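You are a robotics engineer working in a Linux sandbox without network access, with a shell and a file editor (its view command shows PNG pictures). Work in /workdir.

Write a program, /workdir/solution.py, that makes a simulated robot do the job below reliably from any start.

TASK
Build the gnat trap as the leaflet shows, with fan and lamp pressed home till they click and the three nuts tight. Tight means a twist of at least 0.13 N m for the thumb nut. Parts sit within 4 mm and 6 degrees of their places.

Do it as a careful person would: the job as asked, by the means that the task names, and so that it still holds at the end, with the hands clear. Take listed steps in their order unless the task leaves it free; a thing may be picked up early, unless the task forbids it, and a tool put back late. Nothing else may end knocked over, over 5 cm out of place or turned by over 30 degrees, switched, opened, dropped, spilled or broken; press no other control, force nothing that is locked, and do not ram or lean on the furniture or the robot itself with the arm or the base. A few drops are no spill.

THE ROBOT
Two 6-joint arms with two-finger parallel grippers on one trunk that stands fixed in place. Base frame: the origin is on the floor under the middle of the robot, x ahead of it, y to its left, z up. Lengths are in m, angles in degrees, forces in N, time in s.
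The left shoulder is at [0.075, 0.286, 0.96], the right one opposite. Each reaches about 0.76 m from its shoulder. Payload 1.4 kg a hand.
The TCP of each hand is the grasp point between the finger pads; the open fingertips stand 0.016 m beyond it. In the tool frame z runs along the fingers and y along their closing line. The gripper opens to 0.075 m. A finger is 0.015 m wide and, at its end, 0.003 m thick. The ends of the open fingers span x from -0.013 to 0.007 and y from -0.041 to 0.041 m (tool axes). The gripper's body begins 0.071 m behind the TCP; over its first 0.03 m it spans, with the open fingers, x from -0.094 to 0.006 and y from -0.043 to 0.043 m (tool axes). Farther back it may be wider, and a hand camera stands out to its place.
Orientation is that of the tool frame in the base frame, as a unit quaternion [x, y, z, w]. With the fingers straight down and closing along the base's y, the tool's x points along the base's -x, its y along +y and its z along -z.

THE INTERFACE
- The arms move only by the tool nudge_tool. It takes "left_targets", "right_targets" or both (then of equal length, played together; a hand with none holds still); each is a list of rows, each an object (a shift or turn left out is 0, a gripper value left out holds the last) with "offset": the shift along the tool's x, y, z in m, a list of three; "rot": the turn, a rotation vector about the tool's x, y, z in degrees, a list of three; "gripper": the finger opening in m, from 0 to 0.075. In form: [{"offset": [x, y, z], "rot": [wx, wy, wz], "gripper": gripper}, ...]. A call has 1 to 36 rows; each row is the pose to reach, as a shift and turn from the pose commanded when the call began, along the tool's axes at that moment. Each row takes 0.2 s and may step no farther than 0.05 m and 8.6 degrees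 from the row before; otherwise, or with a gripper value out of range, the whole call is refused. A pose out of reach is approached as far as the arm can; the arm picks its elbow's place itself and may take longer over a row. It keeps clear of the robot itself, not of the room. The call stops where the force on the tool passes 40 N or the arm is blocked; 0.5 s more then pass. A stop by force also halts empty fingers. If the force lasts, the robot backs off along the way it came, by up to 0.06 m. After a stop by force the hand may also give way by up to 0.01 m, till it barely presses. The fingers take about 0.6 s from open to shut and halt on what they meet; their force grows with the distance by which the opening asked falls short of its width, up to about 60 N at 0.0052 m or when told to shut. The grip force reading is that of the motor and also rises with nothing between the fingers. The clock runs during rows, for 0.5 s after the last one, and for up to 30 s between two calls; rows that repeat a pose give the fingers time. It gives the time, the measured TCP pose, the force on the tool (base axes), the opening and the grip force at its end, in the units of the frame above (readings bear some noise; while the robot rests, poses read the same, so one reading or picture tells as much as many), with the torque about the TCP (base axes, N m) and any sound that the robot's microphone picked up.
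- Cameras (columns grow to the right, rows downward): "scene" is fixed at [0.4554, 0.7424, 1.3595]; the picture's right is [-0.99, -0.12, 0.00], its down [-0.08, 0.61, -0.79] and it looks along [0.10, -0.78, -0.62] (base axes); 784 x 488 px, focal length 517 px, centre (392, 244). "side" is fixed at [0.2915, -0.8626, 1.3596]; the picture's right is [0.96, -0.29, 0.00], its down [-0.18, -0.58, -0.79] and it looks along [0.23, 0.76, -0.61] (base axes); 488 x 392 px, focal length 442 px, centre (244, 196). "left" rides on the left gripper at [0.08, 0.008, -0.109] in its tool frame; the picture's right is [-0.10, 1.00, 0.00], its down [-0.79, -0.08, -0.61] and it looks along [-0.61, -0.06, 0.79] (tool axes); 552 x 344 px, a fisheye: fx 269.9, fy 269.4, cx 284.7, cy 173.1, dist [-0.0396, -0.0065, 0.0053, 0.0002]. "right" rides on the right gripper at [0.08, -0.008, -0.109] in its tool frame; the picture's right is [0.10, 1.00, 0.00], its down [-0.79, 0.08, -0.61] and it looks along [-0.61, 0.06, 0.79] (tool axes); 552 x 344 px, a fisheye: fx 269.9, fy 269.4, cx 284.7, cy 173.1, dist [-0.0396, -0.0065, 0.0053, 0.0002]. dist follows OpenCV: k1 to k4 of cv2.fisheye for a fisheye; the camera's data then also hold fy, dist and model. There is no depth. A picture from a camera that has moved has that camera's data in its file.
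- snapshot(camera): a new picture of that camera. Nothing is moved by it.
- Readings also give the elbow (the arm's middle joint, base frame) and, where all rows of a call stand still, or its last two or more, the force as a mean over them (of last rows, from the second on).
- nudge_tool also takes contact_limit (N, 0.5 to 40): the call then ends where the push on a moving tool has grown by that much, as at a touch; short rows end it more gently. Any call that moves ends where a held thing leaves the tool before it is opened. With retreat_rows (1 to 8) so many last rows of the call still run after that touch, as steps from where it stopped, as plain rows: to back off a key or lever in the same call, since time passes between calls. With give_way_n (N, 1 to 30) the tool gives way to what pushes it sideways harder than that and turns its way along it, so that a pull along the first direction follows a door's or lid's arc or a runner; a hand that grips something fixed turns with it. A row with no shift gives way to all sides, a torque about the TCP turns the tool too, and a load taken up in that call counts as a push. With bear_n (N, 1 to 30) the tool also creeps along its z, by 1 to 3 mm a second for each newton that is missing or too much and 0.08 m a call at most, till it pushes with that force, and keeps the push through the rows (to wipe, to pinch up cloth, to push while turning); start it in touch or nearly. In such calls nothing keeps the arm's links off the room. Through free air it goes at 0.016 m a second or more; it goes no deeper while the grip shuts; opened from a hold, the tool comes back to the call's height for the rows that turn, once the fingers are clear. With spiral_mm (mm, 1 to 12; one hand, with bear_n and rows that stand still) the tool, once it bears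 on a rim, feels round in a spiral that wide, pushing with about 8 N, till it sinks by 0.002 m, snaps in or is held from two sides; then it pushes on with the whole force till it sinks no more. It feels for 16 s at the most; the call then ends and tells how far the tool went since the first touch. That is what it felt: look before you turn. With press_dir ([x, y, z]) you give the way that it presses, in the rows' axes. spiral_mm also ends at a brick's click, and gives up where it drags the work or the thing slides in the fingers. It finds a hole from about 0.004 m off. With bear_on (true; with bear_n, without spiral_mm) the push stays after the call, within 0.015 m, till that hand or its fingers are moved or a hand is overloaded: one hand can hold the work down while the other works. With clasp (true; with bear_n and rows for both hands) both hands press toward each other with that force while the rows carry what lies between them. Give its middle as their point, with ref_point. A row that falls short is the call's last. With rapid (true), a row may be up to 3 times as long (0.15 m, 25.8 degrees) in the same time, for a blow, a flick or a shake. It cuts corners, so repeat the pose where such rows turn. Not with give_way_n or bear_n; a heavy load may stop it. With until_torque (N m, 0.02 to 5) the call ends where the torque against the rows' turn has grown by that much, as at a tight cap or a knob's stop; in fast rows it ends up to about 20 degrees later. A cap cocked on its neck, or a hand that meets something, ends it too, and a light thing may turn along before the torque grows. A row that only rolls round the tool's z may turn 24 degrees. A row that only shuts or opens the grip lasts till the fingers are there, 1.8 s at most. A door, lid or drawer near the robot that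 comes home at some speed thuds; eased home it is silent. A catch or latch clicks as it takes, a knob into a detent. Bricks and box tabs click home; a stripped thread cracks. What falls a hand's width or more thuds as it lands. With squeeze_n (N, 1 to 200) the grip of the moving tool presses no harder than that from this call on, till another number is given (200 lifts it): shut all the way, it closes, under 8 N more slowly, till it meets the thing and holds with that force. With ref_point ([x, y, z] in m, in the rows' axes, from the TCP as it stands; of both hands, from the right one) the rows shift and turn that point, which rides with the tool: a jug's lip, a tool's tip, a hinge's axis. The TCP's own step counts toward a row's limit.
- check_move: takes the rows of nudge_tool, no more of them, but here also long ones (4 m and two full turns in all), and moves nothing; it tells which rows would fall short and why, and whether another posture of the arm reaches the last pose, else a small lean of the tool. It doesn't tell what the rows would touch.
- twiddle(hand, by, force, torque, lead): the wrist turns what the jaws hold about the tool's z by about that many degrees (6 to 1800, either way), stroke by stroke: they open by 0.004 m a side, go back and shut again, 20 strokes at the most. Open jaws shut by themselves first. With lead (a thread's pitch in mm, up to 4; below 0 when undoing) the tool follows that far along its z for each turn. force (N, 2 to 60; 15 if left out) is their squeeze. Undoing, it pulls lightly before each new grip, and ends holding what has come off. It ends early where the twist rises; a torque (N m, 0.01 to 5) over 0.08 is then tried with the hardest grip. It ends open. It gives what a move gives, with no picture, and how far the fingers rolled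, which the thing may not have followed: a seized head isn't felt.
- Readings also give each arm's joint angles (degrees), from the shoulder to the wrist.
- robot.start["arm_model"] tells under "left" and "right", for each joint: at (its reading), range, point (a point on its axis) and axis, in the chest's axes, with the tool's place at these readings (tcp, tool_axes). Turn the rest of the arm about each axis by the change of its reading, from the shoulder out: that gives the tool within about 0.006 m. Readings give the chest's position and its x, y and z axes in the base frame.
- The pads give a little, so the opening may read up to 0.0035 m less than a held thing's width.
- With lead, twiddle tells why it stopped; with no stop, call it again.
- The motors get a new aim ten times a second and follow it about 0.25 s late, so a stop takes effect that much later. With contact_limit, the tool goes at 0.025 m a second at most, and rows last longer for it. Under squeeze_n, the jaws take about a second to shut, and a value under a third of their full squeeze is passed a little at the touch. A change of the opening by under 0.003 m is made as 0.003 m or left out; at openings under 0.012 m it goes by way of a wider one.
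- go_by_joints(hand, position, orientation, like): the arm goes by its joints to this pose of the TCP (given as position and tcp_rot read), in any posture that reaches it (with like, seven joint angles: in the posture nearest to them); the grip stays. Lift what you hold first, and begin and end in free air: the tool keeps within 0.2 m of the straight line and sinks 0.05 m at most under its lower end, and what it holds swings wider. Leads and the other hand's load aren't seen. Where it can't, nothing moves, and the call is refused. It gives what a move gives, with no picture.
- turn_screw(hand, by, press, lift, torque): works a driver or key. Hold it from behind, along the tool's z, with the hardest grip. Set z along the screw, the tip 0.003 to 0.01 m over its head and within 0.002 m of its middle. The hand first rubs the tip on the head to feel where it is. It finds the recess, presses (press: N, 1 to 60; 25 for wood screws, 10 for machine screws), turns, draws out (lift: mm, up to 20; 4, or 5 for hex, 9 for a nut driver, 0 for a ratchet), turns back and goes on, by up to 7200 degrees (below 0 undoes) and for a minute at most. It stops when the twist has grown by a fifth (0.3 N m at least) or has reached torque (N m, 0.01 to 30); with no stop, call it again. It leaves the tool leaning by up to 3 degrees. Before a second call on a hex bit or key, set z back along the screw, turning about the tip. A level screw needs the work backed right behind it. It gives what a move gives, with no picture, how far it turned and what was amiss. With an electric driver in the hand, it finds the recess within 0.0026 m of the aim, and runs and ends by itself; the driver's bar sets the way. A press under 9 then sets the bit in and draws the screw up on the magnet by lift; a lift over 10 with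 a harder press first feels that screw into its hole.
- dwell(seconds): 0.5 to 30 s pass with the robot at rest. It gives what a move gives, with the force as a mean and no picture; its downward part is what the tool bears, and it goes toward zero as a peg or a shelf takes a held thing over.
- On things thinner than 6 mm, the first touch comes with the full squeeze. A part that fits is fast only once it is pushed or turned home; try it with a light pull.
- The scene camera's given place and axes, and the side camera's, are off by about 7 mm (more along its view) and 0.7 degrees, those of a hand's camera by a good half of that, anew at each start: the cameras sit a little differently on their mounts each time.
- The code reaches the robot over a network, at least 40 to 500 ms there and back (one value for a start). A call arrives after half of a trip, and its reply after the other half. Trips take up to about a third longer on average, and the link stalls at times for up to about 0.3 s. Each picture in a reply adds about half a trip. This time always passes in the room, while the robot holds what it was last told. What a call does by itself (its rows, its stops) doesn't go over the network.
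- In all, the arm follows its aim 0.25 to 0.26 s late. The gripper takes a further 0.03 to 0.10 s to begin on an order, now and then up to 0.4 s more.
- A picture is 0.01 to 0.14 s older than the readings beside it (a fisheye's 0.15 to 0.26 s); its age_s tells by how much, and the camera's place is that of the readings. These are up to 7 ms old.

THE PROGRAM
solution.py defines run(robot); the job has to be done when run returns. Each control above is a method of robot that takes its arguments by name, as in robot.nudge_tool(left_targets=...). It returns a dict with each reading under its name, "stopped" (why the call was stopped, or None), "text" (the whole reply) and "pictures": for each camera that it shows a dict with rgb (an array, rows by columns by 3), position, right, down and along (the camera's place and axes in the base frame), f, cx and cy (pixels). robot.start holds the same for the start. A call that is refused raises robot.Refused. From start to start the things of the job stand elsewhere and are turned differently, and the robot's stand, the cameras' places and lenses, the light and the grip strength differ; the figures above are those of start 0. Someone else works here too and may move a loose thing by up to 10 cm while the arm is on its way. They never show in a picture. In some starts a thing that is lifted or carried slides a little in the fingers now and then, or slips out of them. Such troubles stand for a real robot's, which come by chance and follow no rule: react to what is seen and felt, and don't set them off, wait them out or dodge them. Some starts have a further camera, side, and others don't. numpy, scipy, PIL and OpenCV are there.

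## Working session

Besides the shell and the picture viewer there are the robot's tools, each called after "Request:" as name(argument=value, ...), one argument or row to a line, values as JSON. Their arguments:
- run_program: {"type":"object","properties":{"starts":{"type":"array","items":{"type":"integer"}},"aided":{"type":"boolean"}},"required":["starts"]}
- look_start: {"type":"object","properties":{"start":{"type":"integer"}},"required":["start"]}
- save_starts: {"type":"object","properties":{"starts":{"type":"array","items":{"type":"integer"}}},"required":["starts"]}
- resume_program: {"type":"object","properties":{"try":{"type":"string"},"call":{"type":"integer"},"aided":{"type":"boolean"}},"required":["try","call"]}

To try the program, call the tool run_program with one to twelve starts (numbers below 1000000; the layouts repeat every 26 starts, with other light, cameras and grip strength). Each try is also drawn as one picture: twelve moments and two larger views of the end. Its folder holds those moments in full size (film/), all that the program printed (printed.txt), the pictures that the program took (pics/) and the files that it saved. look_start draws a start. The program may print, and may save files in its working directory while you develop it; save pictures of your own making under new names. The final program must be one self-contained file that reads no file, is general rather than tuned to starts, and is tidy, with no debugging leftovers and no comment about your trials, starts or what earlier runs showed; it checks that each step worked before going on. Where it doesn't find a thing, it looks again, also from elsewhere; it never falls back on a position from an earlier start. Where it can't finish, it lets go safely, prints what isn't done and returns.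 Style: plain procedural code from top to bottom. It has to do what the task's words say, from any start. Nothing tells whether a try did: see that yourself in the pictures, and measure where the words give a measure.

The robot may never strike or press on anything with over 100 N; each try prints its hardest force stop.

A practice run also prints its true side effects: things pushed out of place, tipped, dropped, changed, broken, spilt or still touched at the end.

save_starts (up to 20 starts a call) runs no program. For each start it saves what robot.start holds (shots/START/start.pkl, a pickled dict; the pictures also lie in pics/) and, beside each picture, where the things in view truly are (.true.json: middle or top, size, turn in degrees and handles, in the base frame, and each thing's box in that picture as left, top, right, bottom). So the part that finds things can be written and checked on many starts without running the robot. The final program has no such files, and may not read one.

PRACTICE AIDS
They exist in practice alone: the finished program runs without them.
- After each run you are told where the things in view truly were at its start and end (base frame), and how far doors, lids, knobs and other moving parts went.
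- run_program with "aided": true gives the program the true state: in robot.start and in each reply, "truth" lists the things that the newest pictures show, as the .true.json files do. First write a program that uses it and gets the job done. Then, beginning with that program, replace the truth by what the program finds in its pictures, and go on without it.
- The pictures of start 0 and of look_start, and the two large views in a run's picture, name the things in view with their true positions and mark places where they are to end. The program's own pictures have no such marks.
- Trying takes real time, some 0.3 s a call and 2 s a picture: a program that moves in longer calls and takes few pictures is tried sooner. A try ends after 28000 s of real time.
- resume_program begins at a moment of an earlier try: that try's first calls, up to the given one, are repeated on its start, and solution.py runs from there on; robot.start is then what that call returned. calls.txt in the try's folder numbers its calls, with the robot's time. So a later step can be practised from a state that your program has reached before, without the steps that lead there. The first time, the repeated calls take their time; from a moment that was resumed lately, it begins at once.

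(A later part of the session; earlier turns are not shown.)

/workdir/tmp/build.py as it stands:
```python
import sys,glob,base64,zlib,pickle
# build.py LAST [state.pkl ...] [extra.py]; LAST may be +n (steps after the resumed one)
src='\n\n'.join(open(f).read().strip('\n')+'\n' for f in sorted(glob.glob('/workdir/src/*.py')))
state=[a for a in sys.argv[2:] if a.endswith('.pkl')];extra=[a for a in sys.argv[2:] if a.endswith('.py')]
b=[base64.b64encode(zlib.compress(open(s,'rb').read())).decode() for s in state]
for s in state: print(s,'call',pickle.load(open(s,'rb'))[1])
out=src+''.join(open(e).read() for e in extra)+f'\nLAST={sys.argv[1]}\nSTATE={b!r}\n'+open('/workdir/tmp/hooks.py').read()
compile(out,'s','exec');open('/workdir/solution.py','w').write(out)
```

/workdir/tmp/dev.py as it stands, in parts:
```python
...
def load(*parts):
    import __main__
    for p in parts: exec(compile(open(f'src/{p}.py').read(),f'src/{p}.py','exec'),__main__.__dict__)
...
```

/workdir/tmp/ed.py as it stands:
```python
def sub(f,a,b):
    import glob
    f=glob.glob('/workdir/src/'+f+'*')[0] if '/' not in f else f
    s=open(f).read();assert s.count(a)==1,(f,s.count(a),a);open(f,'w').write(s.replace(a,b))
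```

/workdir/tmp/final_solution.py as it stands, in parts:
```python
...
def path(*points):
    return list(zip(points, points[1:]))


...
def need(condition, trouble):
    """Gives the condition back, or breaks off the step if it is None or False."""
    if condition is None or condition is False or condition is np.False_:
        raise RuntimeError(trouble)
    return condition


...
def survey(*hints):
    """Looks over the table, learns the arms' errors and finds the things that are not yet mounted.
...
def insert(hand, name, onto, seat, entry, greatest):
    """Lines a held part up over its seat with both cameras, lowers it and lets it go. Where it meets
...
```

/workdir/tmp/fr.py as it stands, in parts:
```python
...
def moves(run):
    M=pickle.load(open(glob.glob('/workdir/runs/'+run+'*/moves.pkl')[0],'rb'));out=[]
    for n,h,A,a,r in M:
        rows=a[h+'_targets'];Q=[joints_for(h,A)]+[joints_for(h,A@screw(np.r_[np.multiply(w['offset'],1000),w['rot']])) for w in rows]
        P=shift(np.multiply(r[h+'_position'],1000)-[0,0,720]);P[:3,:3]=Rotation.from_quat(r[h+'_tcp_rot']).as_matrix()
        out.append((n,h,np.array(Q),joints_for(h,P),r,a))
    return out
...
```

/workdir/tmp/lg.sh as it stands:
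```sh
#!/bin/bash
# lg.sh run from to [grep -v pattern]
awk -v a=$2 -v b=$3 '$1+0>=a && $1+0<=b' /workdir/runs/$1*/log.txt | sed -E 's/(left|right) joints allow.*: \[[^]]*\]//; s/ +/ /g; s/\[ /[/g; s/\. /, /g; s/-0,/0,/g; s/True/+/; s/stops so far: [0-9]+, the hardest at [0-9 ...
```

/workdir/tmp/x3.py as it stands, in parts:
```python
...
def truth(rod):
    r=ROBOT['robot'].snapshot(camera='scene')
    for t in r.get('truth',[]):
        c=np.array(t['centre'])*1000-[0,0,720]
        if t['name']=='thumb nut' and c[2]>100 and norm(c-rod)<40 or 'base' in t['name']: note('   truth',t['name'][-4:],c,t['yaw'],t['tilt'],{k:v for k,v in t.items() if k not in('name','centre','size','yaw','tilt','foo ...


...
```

```bash
cd /workdir; W=170 tmp/lg.sh 046_start52 925 1010 'lag' | tail -50
```

```text
 951 l 6 t2106 z189.1 F [1.6 -2.6 14.3] T0.25 gap19.4/60 + 200 
 952 l 2 t2107 z189.1 F [2.3 -2.3 15, ] T0.20 gap19.4/60 + 200 
 953 l 2 t2108 z189.1 F [2.1 -3.1 15.1] T0.24 gap19.4/61 + 200 
 954 see r954 base + 0.70 563 [-0.9 -0.4 0, 0, 0, -0.8] chi 0
 954 twist 2155.0 0.23 0.09 -0.88 [2.1, -3.1, 15.1]
 955 l 6 t2110 z189.7 F [0.4 -1.6 15.5] T0.23 gap19.5/59 + 200 
 956 l 2 t2112 z189.7 F [0, -1.6 15.6] T0.12 gap19.5/60 + 200 
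 957 l 2 t2113 z189.7 F [0.2 -2, 15.6] T0.15 gap19.5/60 + 200 
 958 see r958 base + 0.69 563 [-1.5 -0.8 0, 0, 0, -1.4] chi 0
 958 twist 2170.0 0.17 0.08 -2.28 [0.2, -2.0, 15.6]
 959 l 6 t2115 z188.9 F [-1.1 0.6 15.5] T0.15 gap19.5/60 + 200 
 960 l 2 t2116 z188.9 F [-1.6 0.7 17, ] T0.08 gap19.5/60 + 200 
 961 l 2 t2117 z188.9 F [0, -0.1 16.5] T0.15 gap19.5/60 + 200 
 962 see r962 base + 0.71 564 [-0.1 0, 0, 0, 0, 0, ] chi 0
 962 twist 2185.0 0.13 0.04 -2.29 [0.0, -0.1, 16.5]
 963 l 6 t2120 z187.4 F [1, -1.1 17.9] T0.12 gap19.5/60 + 200 
 963 twist 2200.0 0.12 0.0 -2.29 [1.0, -1.1, 17.9]
 964 l 16 t2124 z193.5 F [-3.1 2.9 -0.7] T-0.01 gap29.4/0 + 
 966 see r965 base + 0.71 553 [-0.1 0.4 0, 0, 0, -0.4] chi 0
 966 see l966 base + 0.66 729 [-0.8 0.1 0.2 0, 0.1 0, ] chi 1
 966 see r965 nut11 None 0.00 0 [0, 0, 0, 0, 0, 0.] chi 0
 966 see l966 nut11 + 0.92 60 [0, 0, -0.1 0, 0.1 0, ] chi 2
 966 nut z 166.98 2200.0 turn -2.6 base [582.1 -49.6] -1.18
 967 l 2 t2126 z193.2 F [-1.9 1.8 -0.5] T0.02 gap29.4/0 
 968 l 7 t2128 z185.4 F [2.4 0.9 18.8] T-0.08 gap20.0/60 + 200 
 969 l 2 t2129 z185.3 F [1.7 0.2 17, ] T-0.14 gap20.0/60 + 200 
 970 l 2 t2130 z185.3 F [1, 1.2 18.1] T-0.14 gap20.0/60 + 200 
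 970 idle -0.12 [1.0, 1.2, 18.1]
 971 l 7 t2132 z187.8 F [1.3 -0.5 15.9] T0.13 gap19.4/60 + 200 
 972 l 2 t2134 z187.8 F [0.8 -0.8 16.2] T0.23 gap19.4/60 + 200 
 973 l 2 t2135 z187.8 F [1.2 -1.2 15.9] T0.14 gap19.4/60 + 200 
 974 see r974 base + 0.67 556 [-1.3 -0.9 0, 0, 0, -1.4] chi 0
 974 twist 2225.0 0.29 0.12 -3.97 [1.2, -1.2, 15.9]
 975 l 6 t2137 z187.3 F [0.9 -0.8 17.2] T0.22 gap19.4/60 + 200 
 976 l 2 t2138 z187.3 F [0.7 -0.6 17.4] T0.24 gap19.4/61 + 200 
 977 l 2 t2140 z187.4 F [0.1 -0.8 16.3] T0.25 gap19.4/60 + 200 
 978 see r978 base + 0.70 548 [-3.1 -1.9 0, 0, 0, -3, ] chi 1
 978 twist 2240.0 0.36 0.31 -6.98 [0.1, -0.8, 16.3]
 979 l 5 t2142 z198.2 F [-1.3 0.3 0.4] T0.02 gap30.2/0 
 980 l 5 t2144 z236.5 F [-1, 0.2 -1.7] T-0.02 gap30.2/0 
 982 see r981 base + 0.72 570 [-0.7 0.8 0, 0, 0, -0.2] chi 1
 982 see l982 base + 0.66 533 [0.1 0.9 -0.5 0, 0.1 0.2] chi 1
 982 see r981 nut11 + 0.93 27 [0, 0, 0, 0, 0, 0.] chi 0
 982 see l982 nut11 + 0.91 58 [0, 0.1 -0.1 -0.1 0, 0, ] chi 2
 982 tight False 166.98 2240.0 base [577.1 -51.2] -5.73
 983 l 2 t2146 z243.0 F [-2.4 1.7 -1.4] T0.01 gap30.2/0 
 984 l 27 t2152 z285.6 F [2.7 0.5 0.1] T0.03 gap30.2/0 
 985 r 23 t2157 z283.7 F [1.5 0.2 0.6] T0.00 gap75.0/0 
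 985 == step 18 a nut real 852 cpu 10
 985 == end real 852 cpu 10
```

```bash
cd /workdir; ls runs/046_start52 | head -20; tail -5 runs/046_start52/calls.txt | cut -c1-300; cat tmp/final.py; grep -h -o "fan duct middle [^;]*\|trap base middle [^;]*" runs/043_start5[01]/*.txt | head
```

```text
calls.txt
film
film.png
log.txt
moves.pkl
over.pkl
pics
printed.txt
solution.py
state17_874.pkl
state18_985.pkl
truth.pkl
981 2143.8 s snapshot
982 2144.2 s snapshot
983 2145.8 s nudge_tool
984 2152.1 s nudge_tool
985 2157.4 s nudge_tool
import glob,re,ast
src='\n\n'.join(open(f).read().strip('\n')+'\n' for f in sorted(glob.glob('/workdir/src/*.py')))
lines=[l for l in src.split('\n') if not l.lstrip().startswith('note(') and not l.rstrip().endswith('# dev')]
out='\n'.join(lines).replace('if done < len(STEPS) and troubles:','if done < len(STEPS):')
compile(out,'s','exec')
assert 'note(' not in out and 'traceback' not in out and 'checkpoint' not in out
open('/workdir/tmp/final_solution.py','w').write(out)
print(len(out.split('\n')),'lines; longest',max(map(len,out.split('\n'))))
tree=ast.parse(out)
names=[n.id for n in ast.walk(tree) if isinstance(n,ast.Name) and isinstance(n.ctx,ast.Load)]
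for n in tree.body:
    if isinstance(n,ast.FunctionDef) and n.name not in names: print('unused def',n.name)
    if isinstance(n,ast.Assign):
        for t in ast.walk(n.targets[0]):
            if isinstance(t,ast.Name) and t.id not in names: print('unused global',t.id)
    if isinstance(n,(ast.Import,ast.ImportFrom)):
        for a in n.names:
            if (a.asname or a.name) not in names: print('unused import',a.name)
for f in ast.walk(tree):
    if isinstance(f,ast.FunctionDef):
        ld={n.id for n in ast.walk(f) if isinstance(n,ast.Name) and isinstance(n.ctx,ast.Load)}
        st={n.id for n in ast.walk(f) if isinstance(n,ast.Name) and isinstance(n.ctx,ast.Store)}|{a.arg for a in f.args.args}
        if st-ld-{'_'}: print('unused in',f.name,st-ld-{'_'})
```

```bash
cd /workdir; python3 tmp/build.py 99; (python3 tmp/mock.py 10 2>&1 | tail -4) & (python3 tmp/mock.py 37 2>&1 | tail -4); wait; nproc
```

```text
10 calls 586 t 1470 cpu 126 cup L 60 1.6|lure L 30 1.4|short 1 L 60 1.2|short 3 R 60 1.0|short 2 R 60 1.2|duct L 58 1.7|rotor L 30 1.2|grid R 40 1.6|relay lamp L [409.5 59.9 11. ] 3|lamp L 70 1.6|long 2 L 50 0.8|long 3 R 40 0.6|long 1 R 40 0.6|roof R 45 0.8|nut 2 R 54 1.5|turn nut 2 L 55 20.0 -65.0|nut 3 R 35 0.8|turn nut 3 L 35 20.0 -80.0|nut 1 R 35 0.9|turn nut 1 R 55 77.5 -22.5
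37 calls 595 t 1505 cpu 183 press nut 13 R 52|cup L 60 1.5|lure R 25 1.1|short 19 R 60 1.4|short 17 R 60 1.0|short 18 R 60 1.6|duct L 58 1.7|rotor L 54 1.8|press grid L 67|grid L 54 2.1|lamp L 100 2.2|long 15 R 50 0.8|long 14 R 35 0.6|long 16 R 30 0.5|roof R 45 0.8|nut 11 R 45 1.1|turn nut 11 R 55 65.0 -20.0|nut 12 R 30 0.8|turn nut 12 R 50 80.0 -20.0|nut 13 R 54 2.0|turn nut 13 R 35 65.0 -35.0
2
```

```bash
cd /workdir; python3 tmp/final.py; awk 'length>122{print FILENAME": "FNR": "length}' tmp/final_solution.py; grep -n "GRASS" src/*.py; grep -n "#" tmp/final_solution.py | cut -c1-170
```

```text
1958 lines; longest 122
unused global GRASS
src/c_shapes.py:5:WOOD, GREEN, GREY, BLACK, YELLOW, ORANGE, BLUE, VIOLET, GRASS, UNSEEN = range(10)
19:# ------------------------------------------------------------------------------- geometry
74:# ------------------------------------------------------------------------------- the arms
120:# ------------------------------------------------------------------------------- true hand poses
122:# An arm's errors: joint offsets, joint flex under weight, the shoulder's pose, link lengths,
123:# the camera's mount, and the joints' play, which changes with every move.
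265:# ------------------------------------------------------------------------------- shapes
345:# The discs only stand for the blades' colour and bulk; they hide nothing.
348:# A finger, from its pad outward; its sections are (far edge, thickness, z).
424:# ------------------------------------------------------------------------------- fitting shapes to pictures
538:# ------------------------------------------------------------------------------- finding things
540:# Each colour's tone beside that of the table: log red/green, log blue/yellow, log brightness.
689:            # Against the orange rack, grey looks like wood.
701:                    # The gaps between the planks look much like lying spacers.
746:# ------------------------------------------------------------------------------- what is known
748:# A Kalman filter holds both arms' errors and each thing's pose. A thing is 'on' the table
749:# (None), a hand or the base, and its pose counts from there.
909:# ------------------------------------------------------------------------------- finding ways
912:# Balls (x, y, z, radius) that cover the front of the plate on which the arms stand.
970:        # A fingertip may brush the table.
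1040:# ------------------------------------------------------------------------------- moving and looking
1043:STIFFNESS = np.array([300, 350, 250, 13, 13, 13])  # of the joints, in N m per radian
1190:# Poses of the left hand for a look over the table: x, y, z, heading, pitch and roll.
1236:    # The first rod stays the first; to begin with, it is the farthest one.
1248:# ------------------------------------------------------------------------------- choosing grips
1250:# Each kind's grips, best first: the width to grip, its depth beyond the TCP and its height on the part.
1434:# ------------------------------------------------------------------------------- handling parts
1650:    # Far out, the hand is rolled onto its side, so that its camera clears the table.
1738:    # A spacer or nut that stands at all near a rod's axis can only be on that rod.
1755:        # A part that lies amiss at the seat has to be taken up first.
1890:# ------------------------------------------------------------------------------- the job
1892:# The leaflet's steps. To mount a part: its kind, what it goes on, its seat there, the height
1893:# over the seat at which it is lined up, and the height from which it may be let slide.
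```

```bash
cd /workdir; python3 - <<'EOF'
import pickle
t=pickle.load(open('runs/043_start51/truth.pkl','rb'))
print(type(t), (list(t.keys()) if isinstance(t,dict) else len(t)))
s=str(t); print(s[:1200])
m=pickle.load(open('runs/046_start52/moves.pkl','rb'))
print(type(m),len(m)); print(str(m[-1] if isinstance(m,list) else list(m.items())[-1])[:900])
EOF
cat tmp/build.py | head -80
```

```text
<class 'dict'> [4, 6, 8, 10, 12, 14, 16, 18, 20, 23, 25, 27, 29, 31, 33, 35, 37, 39, 43, 45, 52, 54, 56, 58, 60, 62, 64, 66, 68, 71, 73, 75, 77, 79, 81, 83, 85, 87, 91, 93, 95, 99, 102, 105, 108, 109, 111, 112, 114, 115, 120, 121, 126, 128, 130, 134, 137, 140, 143, 144, 146, 147, 152, 153, 158, 160, 162, 166, 169, 172, 175, 176, 178, 179, 183, 186, 189, 190, 192, 193, 202, 203, 209, 211, 213, 217, 220, 223, 226, 227, 229, 230, 234, 237, 239, 240, 242, 243, 252, 253, 259, 261, 263, 267, 270, 273, 276, 277, 279, 280, 282, 283, 287, 288, 290, 291, 295, 296, 299, 300, 304, 305, 309, 310, 314, 315, 317, 318, 320, 321, 325, 326, 329, 330, 334, 335, 337, 338, 342, 343, 345, 346, 355, 356, 362, 364, 366, 370, 373, 376, 378, 379, 381, 382, 390, 391, 397, 399, 401, 405, 408, 411, 414, 415, 417, 418, 427, 428, 433, 435, 437, 441, 444, 447, 450, 451, 453, 454, 459, 460, 465, 467, 469, 473, 476, 479, 481, 482, 484, 485, 494, 495, 500, 502, 504, 508, 510, 513, 516, 517, 519, 520, 529, 530, 535, 537, 539, 543, 546, 549, 551, 552, 554, 555, 564, 565, 570, 572, 574, 578, 580, 583, 586, 587, 589, 590, 599, 600, 605, 607, 609, 613, 616, 619, 621, 622, 624, 625, 627, 628, 630, 631, 633, 634, 640, 641, 646, 648, 650, 654, 657, 660, 663, 664, 666, 667, 675, 676, 684, 685, 695, 696, 706, 707, 717, 718, 728, 729, 739, 740, 744, 745, 762, 763, 773, 774, 779, 781, 783, 787, 791, 794, 797, 798, 800, 801,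 809, 810, 819, 820, 830, 831, 841, 842, 852, 853, 863, 864, 874, 875, 879, 880, 893, 894, 914, 915, 921, 923, 925, 929, 932, 935, 938, 939, 941, 942, 950, 951, 960, 961, 971, 972, 982, 983, 993, 994, 1004, 1005, 1015, 1016, 1020, 1021, 1043, 1044, 1060, 1061]
{4: None, 6: None, 8: None, 10: None, 12: None, 14: None, 16: None, 18: None, 20: None, 23: None, 25: None, 27: None, 29: None, 31: None, 33: None, 35: None, 37: None, 39: None, 43: None, 45: None, 52: None, 54: None, 56: None, 58: None, 60: None, 62: None, 64: None, 66: None, 68: None, 71: None, 73: None, 75: None, 77: None, 79: None, 81: None, 83: None, 85: None, 87: None, 91: None, 93: None, 95: None, 99: None, 102: None, 105: None, 108: None, 109: None, 111: None, 112: None, 114: None, 115: None, 120: None, 121: None, 126: None, 128: None, 130: None, 134: None, 137: None, 140: None, 143: None, 144: None, 146: None, 147: None, 152: None, 153: None, 158: None, 160: None, 162: None, 166: None, 169: None, 172: None, 175: None, 176: None, 178: None, 179: None, 183: None, 186: None, 189: None, 190: None, 192: None, 193: None, 202: None, 203: None, 209: None, 211: None, 213: None, 217: None, 220: None, 223: None, 226: None, 227: None, 229: None, 230: None, 234: None, 237: None, 239: None, 240: None, 242: None, 243: None, 252: None, 253: None, 259: None, 261: None, 263: None, 267: None, 270: None, 273: None, 276: None, 277: None, 279: None, 280: None, 282: None, 283: None, 287: None, 2
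<class 'list'> 87
(985, 'right', array([[-2.14838655e-01, -9.56062556e-01,  1.99471155e-01,
         5.07206769e+02],
       [-6.67264669e-01,  2.92826787e-01,  6.84843292e-01,
        -2.20491682e+02],
       [-7.13163526e-01,  1.40307573e-02, -7.00857277e-01,
         2.79667704e+02],
       [ 0.00000000e+00,  0.00000000e+00,  0.00000000e+00,
         1.00000000e+00]]), {'right_targets': [{'offset': [0.0013819962738162133, 0.00010349248859336057, -0.0016762125854524186], 'rot': [0.2252585626880973, 0.19045945452276106, 0.44558813857995816]}, {'offset': [0.005492225406140562, 0.0004840515791021289, -0.006653840804423027], 'rot': [0.8995922224585191, 0.7520924189500389, 1.7761376169544505]}, {'offset': [0.012222051427960139, 0.001342604486620189, -0.014778372800004831], 'rot': [2.0183859787536855, 1.6564239257664946, 3.9726309812514695]}, {'offset': [0.02138681149563854, 0.0029837158393407888, -0.02578850
import sys,glob,base64,zlib,pickle
# build.py LAST [state.pkl ...] [extra.py]; LAST may be +n (steps after the resumed one)
src='\n\n'.join(open(f).read().strip('\n')+'\n' for f in sorted(glob.glob('/workdir/src/*.py')))
state=[a for a in sys.argv[2:] if a.endswith('.pkl')];extra=[a for a in sys.argv[2:] if a.endswith('.py')]
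b=[base64.b64encode(zlib.compress(open(s,'rb').read())).decode() for s in state]
for s in state: print(s,'call',pickle.load(open(s,'rb'))[1])
out=src+''.join(open(e).read() for e in extra)+f'\nLAST={sys.argv[1]}\nSTATE={b!r}\n'+open('/workdir/tmp/hooks.py').read()
compile(out,'s','exec');open('/workdir/solution.py','w').write(out)
```

```bash
cd /workdir; cat > tmp/e1.py <<'EOF'
import sys; sys.path.insert(0,'/workdir/tmp')
from ed import sub
sub('j_', '''    if lost:
        survey()
    return tight''', '''    if lost:
        survey()
    if tight:
        need(peak > 0.13, 'the base turns before the nut is tight')
        print(f'Nut {rod + 1} is tight: it took a twist of {peak:.2f} N m.')
    return tight''')
EOF
python3 tmp/e1.py; python3 tmp/build.py 99; python3 tmp/mock.py 10 2>&1 | tail -6 | cut -c1-200; python3 tmp/final.py; cp tmp/final_solution.py solution.py; sed -n 1,18p solution.py; tail -32 solution.py
```

```text
10 calls 586 t 1470 cpu 127 cup L 60 1.6|lure L 30 1.4|short 1 L 60 1.2|short 3 R 60 1.0|short 2 R 60 1.2|duct L 58 1.7|rotor L 30 1.2|grid R 40 1.6|relay lamp L [409.5 59.9 11. ] 3|lamp L 70 1.6|long
1961 lines; longest 122
unused global GRASS
"""Builds the gnat trap as its leaflet shows.

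Lengths are in mm and angles in degrees. The world frame is the robot's base frame with z
counted from the table top; a pose is a 4 x 4 matrix.
"""
import copy
import itertools
import math
import re
from collections import Counter

import cv2
import numpy as np
from numpy.linalg import inv, norm
from scipy.spatial import ConvexHull
from scipy.spatial.distance import cdist
from scipy.spatial.transform import Rotation



def run(robot):
    ROBOT['robot'] = robot
    NOW.update(robot.start)
    for hand in SIDE:
        AIM[hand], JOINTS[hand] = reading(hand), joints_for(hand, reading(hand))
    done, troubles, in_sight = 0, 0, False
    while done < len(STEPS) and troubles < 6:
        _, action, *details = STEPS[done]
        try:
            if not in_sight:
                if THINGS:
                    clear_hands()
                seats = [(details[0], place_of(details[1]) @ details[2])] if action is mount and THINGS else []
                if not survey(*seats):
                    survey(*seats)
                in_sight = True
            action(*details)
            done, troubles = done + 1, 0
        except (RuntimeError, robot.Refused) as trouble:
            print(f'Trouble with {STEPS[done][0]}: {trouble}.')
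            troubles, in_sight = troubles + 1, False
    if done < len(STEPS):
        try:
            clear_hands()
        except (RuntimeError, robot.Refused):
            for hand in SIDE:
                fingers(hand, 75)
        print('Not done:', ', '.join(step[0] for step in STEPS[done:]))
    else:
        print('The gnat trap is built.')
```

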